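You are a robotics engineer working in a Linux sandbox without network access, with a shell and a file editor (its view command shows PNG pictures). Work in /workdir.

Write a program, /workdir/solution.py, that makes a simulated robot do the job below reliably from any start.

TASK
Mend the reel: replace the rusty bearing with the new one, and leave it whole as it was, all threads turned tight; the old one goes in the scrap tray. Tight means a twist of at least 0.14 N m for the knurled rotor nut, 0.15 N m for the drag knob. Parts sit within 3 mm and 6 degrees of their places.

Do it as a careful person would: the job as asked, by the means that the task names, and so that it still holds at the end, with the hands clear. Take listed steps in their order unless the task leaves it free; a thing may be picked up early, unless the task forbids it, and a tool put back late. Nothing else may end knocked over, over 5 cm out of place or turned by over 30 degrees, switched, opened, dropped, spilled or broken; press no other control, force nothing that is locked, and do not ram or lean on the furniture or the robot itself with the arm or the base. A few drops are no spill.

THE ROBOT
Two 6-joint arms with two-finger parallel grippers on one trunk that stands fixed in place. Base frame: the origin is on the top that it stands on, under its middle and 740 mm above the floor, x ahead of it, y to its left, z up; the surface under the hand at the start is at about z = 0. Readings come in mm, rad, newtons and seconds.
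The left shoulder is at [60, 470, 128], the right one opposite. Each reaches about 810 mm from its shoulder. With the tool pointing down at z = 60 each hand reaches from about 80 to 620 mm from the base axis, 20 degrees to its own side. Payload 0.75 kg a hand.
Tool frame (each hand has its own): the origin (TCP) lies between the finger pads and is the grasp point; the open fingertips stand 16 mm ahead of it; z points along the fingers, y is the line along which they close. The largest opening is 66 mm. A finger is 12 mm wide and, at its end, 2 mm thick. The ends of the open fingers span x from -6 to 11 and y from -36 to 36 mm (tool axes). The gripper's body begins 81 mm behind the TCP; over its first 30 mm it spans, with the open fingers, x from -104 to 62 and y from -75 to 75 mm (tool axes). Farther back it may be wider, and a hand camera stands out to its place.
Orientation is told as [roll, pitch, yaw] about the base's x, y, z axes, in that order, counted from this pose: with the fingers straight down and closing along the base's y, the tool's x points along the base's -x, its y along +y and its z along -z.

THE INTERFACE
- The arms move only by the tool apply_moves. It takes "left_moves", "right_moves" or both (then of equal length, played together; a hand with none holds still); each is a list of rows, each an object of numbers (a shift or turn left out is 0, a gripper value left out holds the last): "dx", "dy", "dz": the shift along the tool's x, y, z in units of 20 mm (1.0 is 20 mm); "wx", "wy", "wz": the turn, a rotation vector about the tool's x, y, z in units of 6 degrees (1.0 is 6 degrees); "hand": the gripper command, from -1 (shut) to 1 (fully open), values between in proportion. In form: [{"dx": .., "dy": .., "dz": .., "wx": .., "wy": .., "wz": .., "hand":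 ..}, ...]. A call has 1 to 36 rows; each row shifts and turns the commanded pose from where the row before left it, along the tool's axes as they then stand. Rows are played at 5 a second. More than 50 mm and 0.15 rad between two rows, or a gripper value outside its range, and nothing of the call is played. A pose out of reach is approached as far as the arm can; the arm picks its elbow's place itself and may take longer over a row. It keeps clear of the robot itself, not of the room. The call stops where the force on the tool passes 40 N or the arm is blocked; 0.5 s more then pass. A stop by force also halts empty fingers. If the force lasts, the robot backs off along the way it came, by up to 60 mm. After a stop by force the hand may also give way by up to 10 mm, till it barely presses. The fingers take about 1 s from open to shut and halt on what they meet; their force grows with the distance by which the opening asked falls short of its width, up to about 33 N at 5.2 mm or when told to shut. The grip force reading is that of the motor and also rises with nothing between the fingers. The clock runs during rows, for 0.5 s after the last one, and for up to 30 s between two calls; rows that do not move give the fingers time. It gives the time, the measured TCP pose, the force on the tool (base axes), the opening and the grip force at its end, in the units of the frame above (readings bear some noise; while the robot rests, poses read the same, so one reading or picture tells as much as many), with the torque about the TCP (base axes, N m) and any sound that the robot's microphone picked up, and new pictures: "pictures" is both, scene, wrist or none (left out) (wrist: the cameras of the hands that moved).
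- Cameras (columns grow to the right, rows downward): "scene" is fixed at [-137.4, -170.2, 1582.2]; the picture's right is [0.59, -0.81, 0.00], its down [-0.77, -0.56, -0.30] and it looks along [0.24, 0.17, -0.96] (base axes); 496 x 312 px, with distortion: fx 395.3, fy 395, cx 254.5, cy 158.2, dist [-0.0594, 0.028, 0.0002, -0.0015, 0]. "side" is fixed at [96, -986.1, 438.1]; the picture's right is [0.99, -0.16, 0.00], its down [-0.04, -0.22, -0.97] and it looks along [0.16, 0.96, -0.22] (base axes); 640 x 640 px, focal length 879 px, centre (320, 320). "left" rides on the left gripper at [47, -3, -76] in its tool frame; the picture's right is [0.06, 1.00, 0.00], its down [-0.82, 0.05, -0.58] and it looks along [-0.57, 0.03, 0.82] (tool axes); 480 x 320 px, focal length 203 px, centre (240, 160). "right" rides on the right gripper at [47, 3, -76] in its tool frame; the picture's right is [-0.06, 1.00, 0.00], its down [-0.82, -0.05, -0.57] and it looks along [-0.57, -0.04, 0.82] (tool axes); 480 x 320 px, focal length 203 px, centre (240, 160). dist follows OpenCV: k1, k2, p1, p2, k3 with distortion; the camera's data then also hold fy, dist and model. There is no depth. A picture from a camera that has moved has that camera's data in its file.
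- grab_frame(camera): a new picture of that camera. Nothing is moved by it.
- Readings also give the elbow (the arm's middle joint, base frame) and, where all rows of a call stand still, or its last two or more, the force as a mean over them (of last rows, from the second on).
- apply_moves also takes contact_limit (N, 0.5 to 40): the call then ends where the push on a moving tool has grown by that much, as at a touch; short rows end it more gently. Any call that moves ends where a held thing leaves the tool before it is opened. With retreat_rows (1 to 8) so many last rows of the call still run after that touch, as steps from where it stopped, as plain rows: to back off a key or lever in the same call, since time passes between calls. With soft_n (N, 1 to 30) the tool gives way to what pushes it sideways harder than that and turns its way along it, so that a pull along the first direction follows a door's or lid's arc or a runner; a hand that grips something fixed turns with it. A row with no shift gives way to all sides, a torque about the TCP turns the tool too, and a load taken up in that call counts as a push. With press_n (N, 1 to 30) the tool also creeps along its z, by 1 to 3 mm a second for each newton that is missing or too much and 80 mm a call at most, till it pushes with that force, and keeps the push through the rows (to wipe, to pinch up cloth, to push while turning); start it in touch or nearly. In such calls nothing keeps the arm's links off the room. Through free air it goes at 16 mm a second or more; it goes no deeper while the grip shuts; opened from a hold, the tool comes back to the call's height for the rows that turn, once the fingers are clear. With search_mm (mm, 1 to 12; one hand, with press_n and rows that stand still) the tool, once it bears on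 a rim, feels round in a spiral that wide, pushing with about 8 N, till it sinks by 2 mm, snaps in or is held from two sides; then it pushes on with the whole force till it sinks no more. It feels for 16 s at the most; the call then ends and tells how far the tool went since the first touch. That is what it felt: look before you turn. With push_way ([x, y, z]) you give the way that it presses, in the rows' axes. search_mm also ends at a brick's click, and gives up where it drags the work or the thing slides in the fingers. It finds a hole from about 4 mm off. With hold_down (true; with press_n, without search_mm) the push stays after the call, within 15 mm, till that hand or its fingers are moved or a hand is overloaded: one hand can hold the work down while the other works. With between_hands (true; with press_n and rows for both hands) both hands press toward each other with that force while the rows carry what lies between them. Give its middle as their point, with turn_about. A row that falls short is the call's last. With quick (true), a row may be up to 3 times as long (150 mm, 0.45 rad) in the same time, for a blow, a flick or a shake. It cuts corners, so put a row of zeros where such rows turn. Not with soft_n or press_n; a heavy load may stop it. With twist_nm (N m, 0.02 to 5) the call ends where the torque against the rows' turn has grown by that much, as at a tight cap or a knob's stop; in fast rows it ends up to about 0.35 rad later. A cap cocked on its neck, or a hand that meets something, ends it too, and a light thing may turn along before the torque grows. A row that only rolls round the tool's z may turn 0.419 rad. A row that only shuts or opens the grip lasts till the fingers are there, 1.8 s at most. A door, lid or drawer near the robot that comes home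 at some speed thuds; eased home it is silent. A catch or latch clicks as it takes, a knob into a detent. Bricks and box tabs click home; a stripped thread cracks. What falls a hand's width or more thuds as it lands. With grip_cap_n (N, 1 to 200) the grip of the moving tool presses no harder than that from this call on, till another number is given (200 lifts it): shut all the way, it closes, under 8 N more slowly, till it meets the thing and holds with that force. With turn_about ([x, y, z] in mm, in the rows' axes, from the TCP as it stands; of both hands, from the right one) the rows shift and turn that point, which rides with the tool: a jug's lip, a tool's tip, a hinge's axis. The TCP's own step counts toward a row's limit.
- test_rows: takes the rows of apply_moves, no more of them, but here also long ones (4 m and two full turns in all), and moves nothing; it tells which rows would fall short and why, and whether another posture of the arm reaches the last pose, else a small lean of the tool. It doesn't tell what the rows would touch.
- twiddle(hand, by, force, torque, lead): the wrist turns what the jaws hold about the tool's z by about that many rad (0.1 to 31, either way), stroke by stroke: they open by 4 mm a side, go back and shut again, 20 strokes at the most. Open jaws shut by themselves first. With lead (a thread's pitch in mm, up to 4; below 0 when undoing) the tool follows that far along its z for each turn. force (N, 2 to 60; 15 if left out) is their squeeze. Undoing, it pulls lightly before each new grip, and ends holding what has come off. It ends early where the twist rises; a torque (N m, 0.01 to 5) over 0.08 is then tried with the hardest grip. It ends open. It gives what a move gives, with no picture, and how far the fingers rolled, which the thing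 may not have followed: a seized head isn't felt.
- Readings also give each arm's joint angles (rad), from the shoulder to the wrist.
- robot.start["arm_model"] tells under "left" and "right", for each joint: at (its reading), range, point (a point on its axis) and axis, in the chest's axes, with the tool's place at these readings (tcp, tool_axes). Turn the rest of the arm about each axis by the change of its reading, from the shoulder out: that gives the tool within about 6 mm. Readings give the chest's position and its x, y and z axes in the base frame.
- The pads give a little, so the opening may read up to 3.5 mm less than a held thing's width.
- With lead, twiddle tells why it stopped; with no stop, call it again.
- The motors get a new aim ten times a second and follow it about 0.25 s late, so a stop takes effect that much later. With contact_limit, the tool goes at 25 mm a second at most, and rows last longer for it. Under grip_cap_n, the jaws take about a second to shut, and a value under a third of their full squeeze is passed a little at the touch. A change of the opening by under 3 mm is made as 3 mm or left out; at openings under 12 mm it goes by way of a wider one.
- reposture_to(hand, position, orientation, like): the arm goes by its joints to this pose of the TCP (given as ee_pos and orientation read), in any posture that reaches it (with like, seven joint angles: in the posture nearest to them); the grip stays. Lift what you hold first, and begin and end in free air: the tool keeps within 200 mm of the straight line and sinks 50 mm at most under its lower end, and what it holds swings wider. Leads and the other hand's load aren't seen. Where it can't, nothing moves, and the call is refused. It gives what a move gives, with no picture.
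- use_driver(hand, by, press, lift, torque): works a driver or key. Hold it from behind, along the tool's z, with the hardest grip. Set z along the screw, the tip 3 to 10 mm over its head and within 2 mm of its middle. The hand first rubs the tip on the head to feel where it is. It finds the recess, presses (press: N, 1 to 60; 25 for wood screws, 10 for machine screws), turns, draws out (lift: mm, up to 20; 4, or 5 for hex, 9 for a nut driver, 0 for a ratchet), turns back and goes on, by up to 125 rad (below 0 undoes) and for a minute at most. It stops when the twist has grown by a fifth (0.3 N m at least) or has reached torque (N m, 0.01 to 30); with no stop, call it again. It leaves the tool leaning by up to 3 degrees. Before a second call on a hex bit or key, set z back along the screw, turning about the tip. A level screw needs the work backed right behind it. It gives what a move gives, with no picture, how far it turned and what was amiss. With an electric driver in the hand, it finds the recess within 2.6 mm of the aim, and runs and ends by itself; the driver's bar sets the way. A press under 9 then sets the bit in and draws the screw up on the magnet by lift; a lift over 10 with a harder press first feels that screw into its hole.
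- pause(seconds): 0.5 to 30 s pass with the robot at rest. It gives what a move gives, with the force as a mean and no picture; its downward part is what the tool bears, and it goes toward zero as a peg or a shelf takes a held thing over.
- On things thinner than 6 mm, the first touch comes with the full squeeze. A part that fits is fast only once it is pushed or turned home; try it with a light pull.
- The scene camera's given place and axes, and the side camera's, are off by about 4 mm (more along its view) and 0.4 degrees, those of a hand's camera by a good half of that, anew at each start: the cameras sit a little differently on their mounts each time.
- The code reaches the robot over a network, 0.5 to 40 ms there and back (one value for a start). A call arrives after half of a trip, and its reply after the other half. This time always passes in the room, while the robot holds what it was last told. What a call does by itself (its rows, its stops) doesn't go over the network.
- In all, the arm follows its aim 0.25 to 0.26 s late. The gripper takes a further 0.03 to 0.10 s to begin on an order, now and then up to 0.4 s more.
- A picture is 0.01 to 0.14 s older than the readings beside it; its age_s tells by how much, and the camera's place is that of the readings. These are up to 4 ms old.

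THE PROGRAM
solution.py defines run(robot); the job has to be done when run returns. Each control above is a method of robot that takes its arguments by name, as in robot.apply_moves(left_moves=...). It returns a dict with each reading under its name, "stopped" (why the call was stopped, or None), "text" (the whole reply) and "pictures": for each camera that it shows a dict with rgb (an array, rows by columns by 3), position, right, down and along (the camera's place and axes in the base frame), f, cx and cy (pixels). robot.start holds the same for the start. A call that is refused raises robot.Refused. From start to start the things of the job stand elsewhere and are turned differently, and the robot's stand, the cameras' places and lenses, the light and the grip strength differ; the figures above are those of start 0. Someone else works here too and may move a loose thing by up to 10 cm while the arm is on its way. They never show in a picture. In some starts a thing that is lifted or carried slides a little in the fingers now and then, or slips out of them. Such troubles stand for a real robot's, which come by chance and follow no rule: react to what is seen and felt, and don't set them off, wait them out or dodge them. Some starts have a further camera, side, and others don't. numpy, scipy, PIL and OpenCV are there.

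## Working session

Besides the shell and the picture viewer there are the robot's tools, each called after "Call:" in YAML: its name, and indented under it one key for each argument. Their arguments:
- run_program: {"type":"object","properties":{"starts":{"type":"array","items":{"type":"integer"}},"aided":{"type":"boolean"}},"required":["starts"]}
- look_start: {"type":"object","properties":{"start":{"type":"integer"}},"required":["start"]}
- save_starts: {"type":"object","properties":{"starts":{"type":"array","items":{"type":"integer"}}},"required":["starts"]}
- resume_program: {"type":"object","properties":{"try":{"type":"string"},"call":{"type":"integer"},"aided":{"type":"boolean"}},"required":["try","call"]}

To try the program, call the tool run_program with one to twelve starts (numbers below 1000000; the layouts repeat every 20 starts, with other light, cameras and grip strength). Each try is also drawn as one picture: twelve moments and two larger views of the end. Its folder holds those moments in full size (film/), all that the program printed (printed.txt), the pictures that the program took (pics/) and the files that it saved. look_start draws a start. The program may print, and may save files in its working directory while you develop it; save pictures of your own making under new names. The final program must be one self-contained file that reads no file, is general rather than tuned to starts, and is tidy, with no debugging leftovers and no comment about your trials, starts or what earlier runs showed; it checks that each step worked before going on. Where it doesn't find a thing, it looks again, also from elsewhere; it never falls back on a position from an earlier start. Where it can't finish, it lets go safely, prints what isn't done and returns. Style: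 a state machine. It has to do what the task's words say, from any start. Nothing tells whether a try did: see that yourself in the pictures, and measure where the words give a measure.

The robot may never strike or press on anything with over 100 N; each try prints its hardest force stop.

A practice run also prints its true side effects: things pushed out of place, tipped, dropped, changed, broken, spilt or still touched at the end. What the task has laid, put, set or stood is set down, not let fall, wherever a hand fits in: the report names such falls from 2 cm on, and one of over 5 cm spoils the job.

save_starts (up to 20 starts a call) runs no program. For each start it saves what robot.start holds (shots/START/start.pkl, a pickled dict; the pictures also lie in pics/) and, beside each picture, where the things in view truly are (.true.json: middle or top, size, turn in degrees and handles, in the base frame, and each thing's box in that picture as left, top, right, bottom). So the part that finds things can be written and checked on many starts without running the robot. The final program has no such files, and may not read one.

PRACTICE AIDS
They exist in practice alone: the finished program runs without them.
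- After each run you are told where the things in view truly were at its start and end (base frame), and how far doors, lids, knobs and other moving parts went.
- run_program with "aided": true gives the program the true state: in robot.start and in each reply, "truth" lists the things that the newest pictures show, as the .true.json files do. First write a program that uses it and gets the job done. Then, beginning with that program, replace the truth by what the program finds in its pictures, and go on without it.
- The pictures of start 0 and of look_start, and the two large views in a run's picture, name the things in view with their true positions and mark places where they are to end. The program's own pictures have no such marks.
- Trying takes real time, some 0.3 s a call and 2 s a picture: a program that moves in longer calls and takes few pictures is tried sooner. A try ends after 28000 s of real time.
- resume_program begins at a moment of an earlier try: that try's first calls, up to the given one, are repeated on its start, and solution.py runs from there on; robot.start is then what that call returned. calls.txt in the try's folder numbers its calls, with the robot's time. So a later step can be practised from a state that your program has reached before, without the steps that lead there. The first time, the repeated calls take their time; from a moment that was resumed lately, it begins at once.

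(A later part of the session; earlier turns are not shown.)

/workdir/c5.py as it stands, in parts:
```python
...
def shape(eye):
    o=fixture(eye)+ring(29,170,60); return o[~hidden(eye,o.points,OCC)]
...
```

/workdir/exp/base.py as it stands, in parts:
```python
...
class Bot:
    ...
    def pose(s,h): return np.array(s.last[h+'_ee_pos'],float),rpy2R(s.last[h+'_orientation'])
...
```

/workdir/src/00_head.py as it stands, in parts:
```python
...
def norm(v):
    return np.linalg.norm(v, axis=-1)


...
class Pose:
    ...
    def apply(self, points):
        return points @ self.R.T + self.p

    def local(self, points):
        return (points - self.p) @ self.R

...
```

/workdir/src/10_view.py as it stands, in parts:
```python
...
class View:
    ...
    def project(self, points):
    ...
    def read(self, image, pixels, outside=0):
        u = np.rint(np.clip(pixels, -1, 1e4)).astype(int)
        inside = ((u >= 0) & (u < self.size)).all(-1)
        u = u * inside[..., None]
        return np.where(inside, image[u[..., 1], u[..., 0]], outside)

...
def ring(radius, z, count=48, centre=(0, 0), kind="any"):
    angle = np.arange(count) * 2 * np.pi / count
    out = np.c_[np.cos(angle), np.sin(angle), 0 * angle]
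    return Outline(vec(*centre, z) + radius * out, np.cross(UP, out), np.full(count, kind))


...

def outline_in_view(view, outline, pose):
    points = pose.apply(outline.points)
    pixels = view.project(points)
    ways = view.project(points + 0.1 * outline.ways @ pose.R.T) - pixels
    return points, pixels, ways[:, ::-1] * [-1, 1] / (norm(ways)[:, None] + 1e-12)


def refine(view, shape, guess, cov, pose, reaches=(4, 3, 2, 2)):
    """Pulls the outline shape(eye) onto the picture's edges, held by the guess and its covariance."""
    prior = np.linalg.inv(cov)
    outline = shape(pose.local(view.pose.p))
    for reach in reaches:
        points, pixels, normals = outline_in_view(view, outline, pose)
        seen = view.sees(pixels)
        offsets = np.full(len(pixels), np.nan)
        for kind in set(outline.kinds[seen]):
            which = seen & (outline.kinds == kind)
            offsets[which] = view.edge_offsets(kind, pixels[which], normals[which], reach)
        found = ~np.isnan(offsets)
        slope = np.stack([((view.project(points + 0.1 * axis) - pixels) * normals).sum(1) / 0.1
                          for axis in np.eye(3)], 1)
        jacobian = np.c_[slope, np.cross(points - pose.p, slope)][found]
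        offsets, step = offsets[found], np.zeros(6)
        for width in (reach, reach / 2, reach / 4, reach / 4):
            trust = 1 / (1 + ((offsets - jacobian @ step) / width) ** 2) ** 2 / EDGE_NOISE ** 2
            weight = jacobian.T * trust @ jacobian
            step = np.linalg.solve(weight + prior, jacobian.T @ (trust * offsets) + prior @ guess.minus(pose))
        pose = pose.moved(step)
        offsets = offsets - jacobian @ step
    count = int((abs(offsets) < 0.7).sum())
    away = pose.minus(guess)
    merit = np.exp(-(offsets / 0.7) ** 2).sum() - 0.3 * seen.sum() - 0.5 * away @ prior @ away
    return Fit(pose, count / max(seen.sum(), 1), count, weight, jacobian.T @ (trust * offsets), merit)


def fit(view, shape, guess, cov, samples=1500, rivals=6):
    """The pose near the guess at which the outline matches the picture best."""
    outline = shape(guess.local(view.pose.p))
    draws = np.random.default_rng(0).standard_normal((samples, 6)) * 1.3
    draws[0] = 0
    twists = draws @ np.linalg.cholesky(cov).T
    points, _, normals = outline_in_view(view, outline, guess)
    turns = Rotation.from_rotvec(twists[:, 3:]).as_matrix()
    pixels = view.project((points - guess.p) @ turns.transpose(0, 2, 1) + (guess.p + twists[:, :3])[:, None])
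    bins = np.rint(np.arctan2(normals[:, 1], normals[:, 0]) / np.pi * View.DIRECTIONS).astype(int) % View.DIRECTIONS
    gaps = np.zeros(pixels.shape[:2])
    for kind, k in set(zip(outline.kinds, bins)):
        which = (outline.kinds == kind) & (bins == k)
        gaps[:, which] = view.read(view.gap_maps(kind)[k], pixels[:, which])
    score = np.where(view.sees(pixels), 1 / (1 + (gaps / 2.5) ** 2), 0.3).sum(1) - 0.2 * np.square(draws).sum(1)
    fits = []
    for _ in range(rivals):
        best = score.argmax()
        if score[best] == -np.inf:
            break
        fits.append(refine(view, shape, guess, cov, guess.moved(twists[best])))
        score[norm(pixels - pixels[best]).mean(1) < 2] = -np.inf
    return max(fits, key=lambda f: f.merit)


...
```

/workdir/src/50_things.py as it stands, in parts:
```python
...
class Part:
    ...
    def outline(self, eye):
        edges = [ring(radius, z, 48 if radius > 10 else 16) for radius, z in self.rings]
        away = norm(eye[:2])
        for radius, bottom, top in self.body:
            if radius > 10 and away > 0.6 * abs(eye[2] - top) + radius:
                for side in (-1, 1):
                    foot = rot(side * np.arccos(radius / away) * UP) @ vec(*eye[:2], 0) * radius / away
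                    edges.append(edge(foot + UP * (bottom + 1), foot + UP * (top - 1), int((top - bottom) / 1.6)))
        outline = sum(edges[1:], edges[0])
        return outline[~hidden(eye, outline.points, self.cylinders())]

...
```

View /workdir/v/a.jpg

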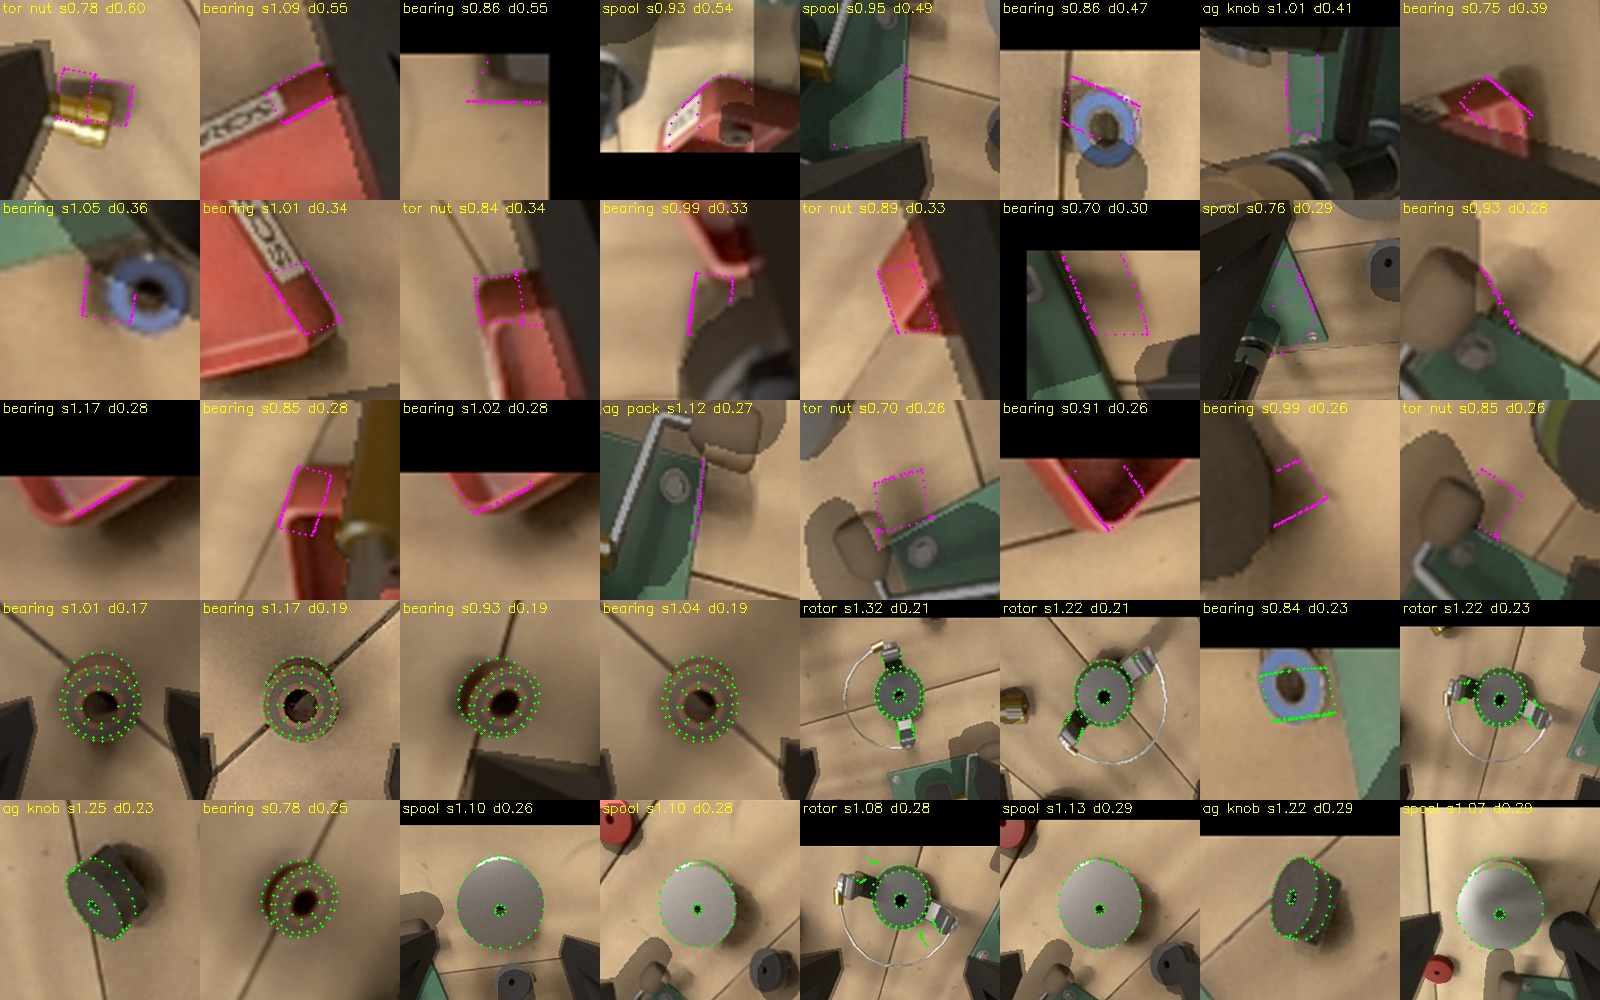

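```bash
cd /workdir; cat > /tmp/edit.py <<'EOF'
def sub(f,a,b,n=1):
    s=open(f).read(); assert s.count(a)>=1,(f,a); open(f,'w').write(s.replace(a,b,n))
f='src/10_view.py'
sub(f,'''def outline_in_view(''','''def thinned(view, shape, pose):
    """The outline shape(eye) as the view has it, without points that fall together in the picture."""
    outline = shape(pose.local(view.pose.p))
    cells = np.rint(view.project(pose.apply(outline.points)) / 2)
    return outline[np.unique(cells, axis=0, return_index=True)[1]]


def outline_in_view(''')
sub(f,"    outline = shape(pose.local(view.pose.p))\n    for reach","    outline = thinned(view, shape, pose)\n    for reach")
sub(f,"    outline = shape(guess.local(view.pose.p))\n","    outline = thinned(view, shape, guess)\n")
sub(f,"- 0.3 * seen.sum() -","- 0.4 * seen.sum() -")
f='src/50_things.py'
sub(f,'''        edges = [ring(radius, z, 48 if radius > 10 else 16) for radius, z in self.rings]
''','''        edges = [ring(radius, z, 48 if radius > 10 else 16) for radius, z in self.rings
                 if radius > 0.44 * self.width or abs(eye[2] - z) > 0.3 * norm(eye)]
''')
EOF
python /tmp/edit.py; grep -n "10.85" src/50_things.py; sed -i 's/if radius > 0.44 \* self.width or abs/if radius > self.girth(z) - 1.6 or abs/' src/50_things.py; python - <<'EOF'
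f='/workdir/src/50_things.py'
s=open(f).read()
s=s.replace('''        edges = [ring(radius, z, 48 if radius > 10 else 16) for radius, z in self.rings
                 if radius > self.girth(z) - 1.6 or abs(eye[2] - z) > 0.3 * norm(eye)]
''','''        """Its round edges and its flanks; an edge within a face is lost where the eye only grazes that."""
        edges = [ring(radius, z, 48 if radius > 10 else 16) for radius, z in self.rings
                 if abs(eye[2] - z) > 0.3 * norm(eye) or not any(r > radius and abs(h - z) < 1 for r, h in self.rings)]
''')
open(f,'w').write(s)
EOF
time (python g4.py 0 & python g4.py 1; wait); python g5.py | awk '{printf "%s%s", $0, (NR%2? "   |  ":"\n")}' | sed 's/  */ /g'
```

```text
162:        Part("rotor nut", 119, 36, 27, 39, ((10.85, 0.4), (6.16, 0), (13.1, 20.4), (13.1, 36), (6.16, 35.9)),
258 23
294 30
T 19_start9 88 drag knob s1.21 [ 0.29 0.3 0.37 1. 30.61] t128 | T 19_start9 90 drag knob s1.21 [ 0.32 0.33 0.41 1. 30.1 ] t128
T 19_start9 92 drag knob s1.25 [ 0.24 0.28 0.34 1. 27.4 ] t128 | T 19_start9 96 drag knob s1.27 [ 0.3 0.31 0.39 1. 39.34] t128
T 19_start9 98 drag knob s1.26 [ 0.35 0.36 0.45 1. 53.1 ] t128 | T 9_start10 120 drag pack s1.15 [ 0.94 0.97 0.95 0.72 26.91] t24
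T 9_start10 128 drag pack s1.16 [ 0.88 0.92 0.89 0.67 32.83] t26 | T 9_start10 130 drag pack s1.14 [ 0.96 0.97 0.97 0.67 41.44] t26
T 19_start9 131 drag pack s1.18 [ 0.97 1. 1.04 1. 23.04] t0 | T 19_start9 133 drag pack s1.00 [ 1.09 1.14 1.17 1. 25.57] t0
T 19_start9 135 drag pack s1.01 [ 0.88 0.95 0.91 1. 25.2 ] t0 | T 19_start9 139 drag pack s1.08 [ 0.98 1.01 1.11 1. 31.81] t0
T 19_start9 141 drag pack s1.10 [ 1.16 1.2 1.25 1. 40.2 ] t0 | T 19_start9 310 rotor s1.29 [ 0.22 0.23 0.36 1. 40.02] t0
T 19_start9 312 rotor s1.33 [ 0.21 0.23 0.42 1. 39.33] t0 | T 19_start9 314 rotor s1.24 [ 0.23 0.24 0.32 1. 40.45] t0
T 19_start9 318 rotor s1.19 [ 0.3 0.3 0.38 1. 58.46] t0 | T 19_start9 320 rotor s1.15 [ 0.31 0.32 0.48 1. 74.14] t0
T 20_start4 615 spool s1.07 [ 0.3 0.31 0.36 1. 85.28] t0 | T 20_start4 618 spool s1.07 [ 0.29 0.31 0.32 1. 85.1 ] t0
T 18_start2 15 new bearing s0.83 [ 0.46 0.62 0.49 1. 23.24] t0 | T 0_start19 10 new bearing s0.81 [ 0.42 0.48 0.43 1. 18.28] t0
T 0_start19 12 new bearing s0.88 [ 0.66 0.72 0.69 0.36 16.12] t0 | T 0_start19 15 new bearing s0.97 [ 0.41 0.47 0.42 1. 22.2 ] t0
T 0_start14 335 rusty bearing s1.17 [ 0.19 0.4 0.23 1. 36.88] t0 | T 0_start14 339 rusty bearing s0.72 [ 0.21 0.31 0.24 1. 20.74] t0
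T 0_start14 341 rusty bearing s0.77 [ 0.23 0.45 0.26 1. 22.65] t20 | T 0_start14 345 rusty bearing s0.97 [ 0.19 0.58 0.26 1. 30.55] t0
T 0_start14 348 rusty bearing s1.06 [ 0.19 0.28 0.22 1. 39. ] t0 | T 0_start14 350 rusty bearing s1.01 [ 0.17 0.25 0.2 1. 52.09] t0
T 19_start9 260 rotor nut s0.95 [ 0.5 0.82 0.61 1. 28.88] t89 | T 19_start9 268 rotor nut s1.03 [ 0.59 0.69 0.65 1. 34.45] t88
T 19_start9 270 rotor nut s1.01 [ 0.6 0.77 0.66 1. 44.5 ] t90 | T 9_start12 82 drag knob s1.15 [ 0.43 0.45 0.68 1. 25.57] t128
T 9_start12 84 drag knob s1.10 [ 0.48 0.5 0.67 1. 25.69] t128 | T 9_start12 86 drag knob s1.19 [ 0.32 0.33 0.61 1. 27.04] t128
T 9_start12 90 drag knob s1.20 [ 0.53 0.54 0.7 1. 35.28] t128 | T 9_start12 92 drag knob s1.18 [ 0.59 0.61 0.66 1. 43.28] t128
T 9_start11 242 rotor nut s1.13 [ 0.41 0.67 0.45 1. 23.94] t180 | T 9_start11 246 rotor nut s1.14 [ 0.42 0.7 0.46 1. 19.72] t180
T 19_start9 173 spool s1.11 [ 0.28 0.28 0.28 1. 45.43] t0 | T 19_start9 175 spool s1.18 [ 0.29 0.3 0.3 1. 48.5 ] t0
T 19_start9 175 spool s1.18 [ 0.29 0.3 0.3 1. 48.54] t0 | T 19_start9 177 spool s1.12 [ 0.29 0.35 0.31 1. 43.75] t0
T 19_start9 177 spool s1.13 [ 0.29 0.36 0.31 1. 43.7 ] t0 | T 19_start9 181 spool s1.13 [ 0.29 0.29 0.31 1. 65.48] t0
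T 19_start9 183 spool s1.10 [ 0.26 0.28 0.3 1. 85.91] t0 | T 20_start1 440 new bearing s0.74 [ 0.69 0.79 0.7 1. 23.56] t0
T 20_start1 449 new bearing s0.89 [ 0.56 0.7 0.59 1. 25.92] t0 | T 20_start1 458 new bearing s0.99 [ 0.53 0.64 0.55 1. 46.24] t0
T 0_start16 17 new bearing s0.89 [ 0.64 0.71 0.66 0.68 19.49] t0 | T 0_start16 21 new bearing s0.77 [ 0.4 0.51 0.47 0.85 23.24] t0
T 0_start16 24 new bearing s0.84 [ 0.42 0.53 0.48 0.76 25.67] t23 | 0 108 [1.27, 0.65, 0.57, 0.41, 0.4, 0.38, 0.31, 0.3, 0.27, 0.27, 0.25, 0.24, 0.22, 0.22, 0.22, 0.21, 0.21, 0.2, 0.2, 0.2, 0.2, 0.2, 0.19, 0.19, 0.19]
1 108 [1.33, 0.85, 0.75, 0.54, 0.53, 0.48, 0.44, 0.43, 0.42, 0.4, 0.36, 0.35, 0.34, 0.32, 0.31, 0.3, 0.3, 0.29, 0.28, 0.27, 0.27, 0.26, 0.26, 0.25, 0.25] | 2 108 [1.38, 0.84, 0.73, 0.69, 0.5, 0.49, 0.49, 0.48, 0.47, 0.47, 0.45, 0.44, 0.43, 0.43, 0.43, 0.41, 0.39, 0.39, 0.38, 0.37, 0.35, 0.35, 0.35, 0.35, 0.35]
real	1m52.557s
user	3m24.522s
sys	0m0.870s
```

View /workdir/v/a.jpg

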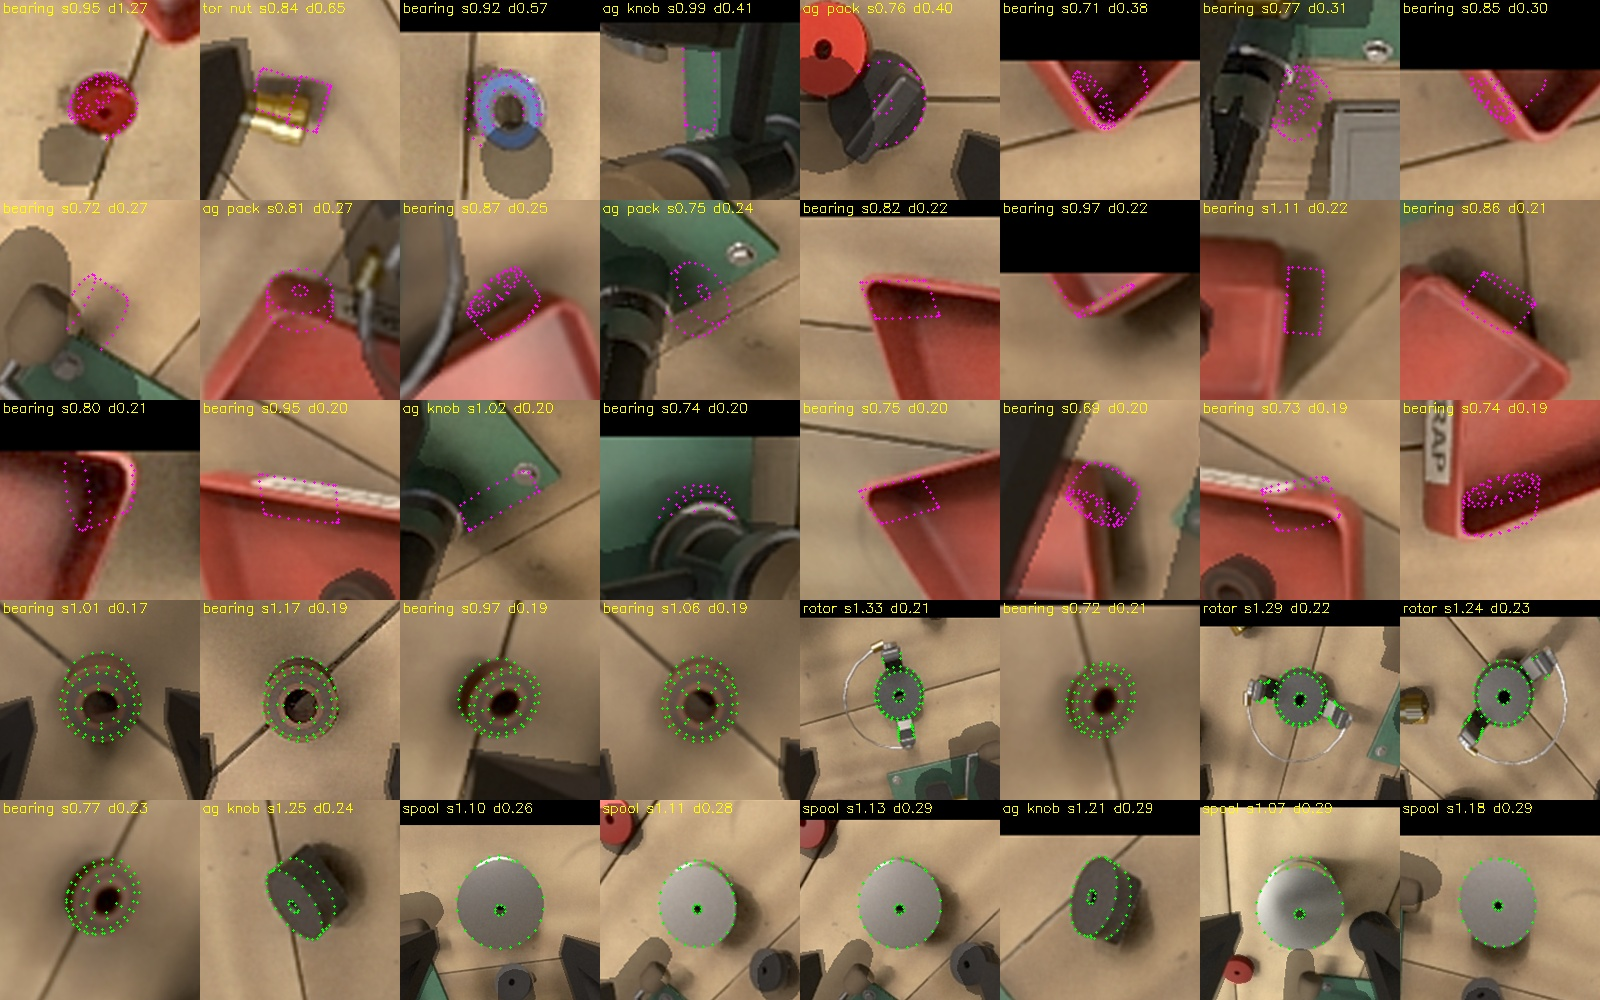

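```bash
cd /workdir && wc -l src/*.py && cat src/00_head.py src/10_view.py src/20_hand.py
```

```text
   86 src/00_head.py
  221 src/10_view.py
   21 src/20_hand.py
   53 src/30_kin.py
   65 src/35_cal.py
  226 src/40_arm.py
  217 src/50_things.py
  145 src/55_spot.py
  198 src/60_bench.py
  610 src/70_job.py
 1842 total
"""Replaces the rusty bearing of a spinning reel and puts the reel together again.

Lengths are in mm, angles in rad, forces in N. Poses are in the base frame.
"""
import itertools
from dataclasses import dataclass, field

import cv2
import numpy as np
from scipy.spatial.transform import Rotation

DEG = np.pi / 180
UP = np.array([0.0, 0.0, 1.0])
TOOL_DOWN = np.diag([-1.0, 1.0, -1.0])


class Trouble(Exception):
    """A step did not work."""


# ---------------------------------------------------------------- geometry

def vec(*values):
    return np.array(values, float)


def norm(v):
    return np.linalg.norm(v, axis=-1)


def rot(v):
    return cv2.Rodrigues(np.asarray(v, float))[0]


def rotvec(matrix):
    return Rotation.from_matrix(matrix).as_rotvec()


def skew(v):
    return np.cross(np.eye(3), v)


def wrap(angle):
    return (angle + np.pi) % (2 * np.pi) - np.pi


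def toward(yaw):
    return vec(np.cos(yaw), np.sin(yaw))


def spread(*sigmas):
    return np.diag(np.square(sigmas))


@dataclass
class Pose:
    p: np.ndarray
    R: np.ndarray = field(default_factory=lambda: np.eye(3))

    def __matmul__(self, other):
        return Pose(self.p + self.R @ other.p, self.R @ other.R)

    def inverse(self):
        return Pose(-self.p @ self.R, self.R.T)

    def apply(self, points):
        return points @ self.R.T + self.p

    def local(self, points):
        return (points - self.p) @ self.R

    def moved(self, twist):
        """Shifted by twist[:3] and turned about its own origin by twist[3:], in outer axes."""
        return Pose(self.p + twist[:3], rot(twist[3:]) @ self.R)

    def minus(self, other):
        return np.r_[self.p - other.p, rotvec(self.R @ other.R.T)]


def upright(x, y, z=0.0, yaw=0.0):
    return Pose(vec(x, y, z), rot(UP * yaw))


def tool_pose(position, yaw, lean=0.0):
    """Fingers down; a lean above 0 tips the hand's body away from where its camera looks."""
    return Pose(np.array(position, float), rot(UP * yaw) @ rot([0, -lean, 0]) @ TOOL_DOWN)


# ---------------------------------------------------------------- pictures and outline fitting

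class View:
    """A picture with the pose and the lens of its camera."""

    DIRECTIONS = 8

    def __init__(self, picture):
        self.rgb = np.asarray(picture["rgb"], np.float32)
        axes = np.array([picture["right"], picture["down"], picture["along"]], float).T
        self.pose = Pose(np.array(picture["position"], float), Rotation.from_matrix(axes).as_matrix())
        self.focal = vec(picture["f"], picture.get("fy", picture["f"]))
        self.centre = vec(picture["cx"], picture["cy"]) - 0.5
        self.dist = picture.get("dist")
        self.size = vec(*self.rgb.shape[1::-1])
        self.blind = np.zeros(self.rgb.shape[:2], np.uint8)
        self.channels, self.gaps = {}, {}

    def project(self, points):
        q = self.pose.local(points)
        xy = q[..., :2] / np.maximum(q[..., 2:], 1.0)
        if self.dist is not None:
            k1, k2, p1, p2, k3 = self.dist
            x, y = np.moveaxis(np.clip(xy, -1.5, 1.5), -1, 0)
            r = x * x + y * y
            gain = 1 + r * (k1 + r * (k2 + r * k3))
            xy = np.stack([x * gain + 2 * p1 * x * y + p2 * (r + 2 * x * x),
                           y * gain + 2 * p2 * x * y + p1 * (r + 2 * y * y)], -1)
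        return xy * self.focal + self.centre

    def on_level(self, pixels, z):
        """Where the rays through these pixels meet the level plane at height z."""
        xy = (np.reshape(pixels, (-1, 2)) - self.centre) / self.focal
        if self.dist is not None:
            xy = cv2.undistortPoints(xy[:, None], np.eye(3), np.array(self.dist, float))[:, 0]
        rays = np.c_[xy, np.ones(len(xy))] @ self.pose.R.T
        return self.pose.p + rays * (z - self.pose.p[2]) / np.minimum(rays[:, 2:], -1e-3)

    def read(self, image, pixels, outside=0):
        u = np.rint(np.clip(pixels, -1, 1e4)).astype(int)
        inside = ((u >= 0) & (u < self.size)).all(-1)
        u = u * inside[..., None]
        return np.where(inside, image[u[..., 1], u[..., 0]], outside)

    def sees(self, pixels):
        return ((pixels > 2) & (pixels < self.size - 3)).all(-1) & (self.read(self.blind, pixels) == 0)

    def cover(self, points):
        """Marks as blind what a convex thing with these corners hides."""
        points = points[self.pose.local(points)[:, 2] > 5]
        if len(points):
            pixels = np.int32(np.rint(np.clip(self.project(points), -3000, 3000)))
            cv2.fillConvexPoly(self.blind, cv2.convexHull(pixels), 1)

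    def channel(self, name):
        """The colour picture, or a map that is high on things of one hue."""
        if name not in self.channels:
            red, green, blue = np.moveaxis(self.rgb, -1, 0)
            level = cv2.GaussianBlur(self.rgb.mean(2), (0, 0), 4) + 20
            hues = {"green": green - red, "red": red - 1.8 * green, "blue": blue - red}
            image = self.rgb if name == "any" else hues[name][..., None]
            self.channels[name] = image * (100 / level)[..., None]
        return self.channels[name]

    def gap_maps(self, name):
        """For each edge direction, the distance to the nearest such edge."""
        if name not in self.gaps:
            image = cv2.GaussianBlur(self.channel(name), (0, 0), 0.8)
            image = image.reshape(*self.blind.shape, -1)
            dx, dy = (cv2.Sobel(image, cv2.CV_32F, *d).reshape(image.shape) for d in ((1, 0), (0, 1)))
            best = np.argmax(dx * dx + dy * dy, 2)[..., None]
            dx, dy = (np.take_along_axis(d, best, 2)[..., 0] for d in (dx, dy))
            edges = cv2.Canny(dx.astype(np.int16), dy.astype(np.int16), 25, 50, L2gradient=True) > 0
            angle = np.arctan2(dy, dx)
            maps = []
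            for k in range(self.DIRECTIONS):
                near = abs(wrap(2 * angle - k * 2 * np.pi / self.DIRECTIONS)) < 40 * DEG
                maps.append(cv2.distanceTransform(np.uint8(~(edges & near)), cv2.DIST_L2, 3))
            self.gaps[name] = np.minimum(maps, 20)
        return self.gaps[name]

    def edge_offsets(self, name, pixels, normals, reach):
        """How far along each normal the likeliest edge lies; nan where there is none."""
        steps = np.arange(-reach - 1, reach + 1.01, 0.5)
        line = pixels[:, None] + normals[:, None] * steps[:, None]
        across = (normals[:, ::-1] * [1, -1])[:, None]
        profile = sum(cv2.remap(self.channel(name), np.float32(line + k * across), None, cv2.INTER_CUBIC,
                                borderMode=cv2.BORDER_REPLICATE) for k in (-1, 0, 1)) / 3
        slope = profile[:, 2:] - profile[:, :-2]
        slope = norm(slope) if name == "any" else -slope
        before, peak, after = slope[:, :-2], slope[:, 1:-1], slope[:, 2:]
        steps = steps[2:-2]
        merit = np.where((peak >= before) & (peak >= after) & (peak > 6),
                         np.sqrt(abs(peak)) * np.exp(-(steps / reach) ** 2), 0)
        at = np.arange(len(pixels)), merit.argmax(1)
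        bend = np.minimum(before[at] - 2 * peak[at] + after[at], -1e-6)
        return np.where(merit[at] > 0, steps[at[1]] + 0.25 * (before[at] - after[at]) / bend, np.nan)


@dataclass
class Outline:
    """Points on a thing's edges, each with the edge's way (anticlockwise from above) and its channel."""
    points: np.ndarray
    ways: np.ndarray
    kinds: np.ndarray

    def __add__(self, other):
        return Outline(np.r_[self.points, other.points], np.r_[self.ways, other.ways],
                       np.r_[self.kinds, other.kinds])

    def __getitem__(self, which):
        return Outline(self.points[which], self.ways[which], self.kinds[which])


def ring(radius, z, count=48, centre=(0, 0), kind="any"):
    angle = np.arange(count) * 2 * np.pi / count
    out = np.c_[np.cos(angle), np.sin(angle), 0 * angle]
    return Outline(vec(*centre, z) + radius * out, np.cross(UP, out), np.full(count, kind))


def edge(a, b, count, kind="any"):
    a, b = np.array(a, float), np.array(b, float)
    share = (np.arange(count)[:, None] + 0.5) / count
    return Outline(a + share * (b - a), np.tile((b - a) / norm(b - a), (count, 1)), np.full(count, kind))


def hidden(eye, points, cylinders):
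    """Which points lie behind upright cylinders (x, y, radius, bottom, top), seen from eye."""
    ray = eye - points
    flat = np.square(ray[:, :2]).sum(1) + 1e-9
    result = np.zeros(len(points), bool)
    for x, y, radius, bottom, top in cylinders:
        start = points[:, :2] - (x, y)
        half = (start * ray[:, :2]).sum(1)
        root = np.sqrt(np.maximum(half ** 2 - flat * (np.square(start).sum(1) - radius ** 2), 0))
        low, high = np.sort((vec(bottom, top)[:, None] - points[:, 2]) / (ray[:, 2] + 1e-9), 0)
        inside = np.minimum((root - half) / flat, high) - np.maximum(np.maximum((-root - half) / flat, low), 0)
        result |= inside * norm(ray) > 2.5
    return result


@dataclass
class Fit:
    pose: Pose
    support: float      # share of the outline in view that lies on edges
    count: int          # points that lie on edges
    weight: np.ndarray  # what the picture alone tells about the pose: information matrix ...
    pull: np.ndarray    # ... and information vector, about pose
    merit: float


def thinned(view, shape, pose):
    """The outline shape(eye) as the view has it, without points that fall together in the picture."""
    outline = shape(pose.local(view.pose.p))
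    cells = np.rint(view.project(pose.apply(outline.points)) / 2)
    return outline[np.unique(cells, axis=0, return_index=True)[1]]


def outline_in_view(view, outline, pose):
    points = pose.apply(outline.points)
    pixels = view.project(points)
    ways = view.project(points + 0.1 * outline.ways @ pose.R.T) - pixels
    return points, pixels, ways[:, ::-1] * [-1, 1] / (norm(ways)[:, None] + 1e-12)


def refine(view, shape, guess, cov, pose, reaches=(4, 3, 2, 2)):
    """Pulls the outline shape(eye) onto the picture's edges, held by the guess and its covariance."""
    prior = np.linalg.inv(cov)
    outline = thinned(view, shape, pose)
    for reach in reaches:
        points, pixels, normals = outline_in_view(view, outline, pose)
        seen = view.sees(pixels)
        offsets = np.full(len(pixels), np.nan)
        for kind in set(outline.kinds[seen]):
            which = seen & (outline.kinds == kind)
            offsets[which] = view.edge_offsets(kind, pixels[which], normals[which], reach)
        found = ~np.isnan(offsets)
        slope = np.stack([((view.project(points + 0.1 * axis) - pixels) * normals).sum(1) / 0.1
                          for axis in np.eye(3)], 1)
        jacobian = np.c_[slope, np.cross(points - pose.p, slope)][found]
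        offsets, step = offsets[found], np.zeros(6)
        for width in (reach, reach / 2, reach / 4, reach / 4):
            trust = 1 / (1 + ((offsets - jacobian @ step) / width) ** 2) ** 2 / EDGE_NOISE ** 2
            weight = jacobian.T * trust @ jacobian
            step = np.linalg.solve(weight + prior, jacobian.T @ (trust * offsets) + prior @ guess.minus(pose))
        pose = pose.moved(step)
        offsets = offsets - jacobian @ step
    count = int((abs(offsets) < 0.7).sum())
    away = pose.minus(guess)
    merit = np.exp(-(offsets / 0.7) ** 2).sum() - 0.4 * seen.sum() - 0.5 * away @ prior @ away
    return Fit(pose, count / max(seen.sum(), 1), count, weight, jacobian.T @ (trust * offsets), merit)


def fit(view, shape, guess, cov, samples=1500, rivals=6):
    """The pose near the guess at which the outline matches the picture best."""
    outline = thinned(view, shape, guess)
    draws = np.random.default_rng(0).standard_normal((samples, 6)) * 1.3
    draws[0] = 0
    twists = draws @ np.linalg.cholesky(cov).T
    points, _, normals = outline_in_view(view, outline, guess)
    turns = Rotation.from_rotvec(twists[:, 3:]).as_matrix()
    pixels = view.project((points - guess.p) @ turns.transpose(0, 2, 1) + (guess.p + twists[:, :3])[:, None])
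    bins = np.rint(np.arctan2(normals[:, 1], normals[:, 0]) / np.pi * View.DIRECTIONS).astype(int) % View.DIRECTIONS
    gaps = np.zeros(pixels.shape[:2])
    for kind, k in set(zip(outline.kinds, bins)):
        which = (outline.kinds == kind) & (bins == k)
        gaps[:, which] = view.read(view.gap_maps(kind)[k], pixels[:, which])
    score = np.where(view.sees(pixels), 1 / (1 + (gaps / 2.5) ** 2), 0.3).sum(1) - 0.2 * np.square(draws).sum(1)
    fits = []
    for _ in range(rivals):
        best = score.argmax()
        if score[best] == -np.inf:
            break
        fits.append(refine(view, shape, guess, cov, guess.moved(twists[best])))
        score[norm(pixels - pixels[best]).mean(1) < 2] = -np.inf
    return max(fits, key=lambda f: f.merit)


EDGE_NOISE = 0.7


# ---------------------------------------------------------------- the hand in its own picture

def finger_outline(width):
    """The edges that a hand's camera sees of its two fingers, in the tool frame."""
    def finger(side):
        y = side * (width / 2 - 0.1)
        return (edge((-2.2, y + side * 0.2, 14), (-17.9, y + side * 4.6, -29), 16)
                + edge((0, y, 16), (6.7, y, 16), 10)
                + edge((8.4, y + side * 2.55, 15), (12.6, y + side * 11.85, -6), 16))
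    return finger(-1) + finger(1)


def blind_fingers(view, tool, width):
    """Marks the part of the picture that the fingers cover."""
    for side in (-1, 1):
        corners = vec((8.7, -0.5, 16.5), (-2, -0.5, 16.5), (-36, 8.5, -72), (-20, 90, -60), (22, 90, -40), (22, 30, -40))
        corners[:, 1] = side * (corners[:, 1] + width / 2)
        cv2.fillPoly(view.blind, [np.int32(np.rint(view.project(tool.apply(corners))))], 1)
    view.blind = cv2.dilate(view.blind, np.ones((3, 3), np.uint8))
```

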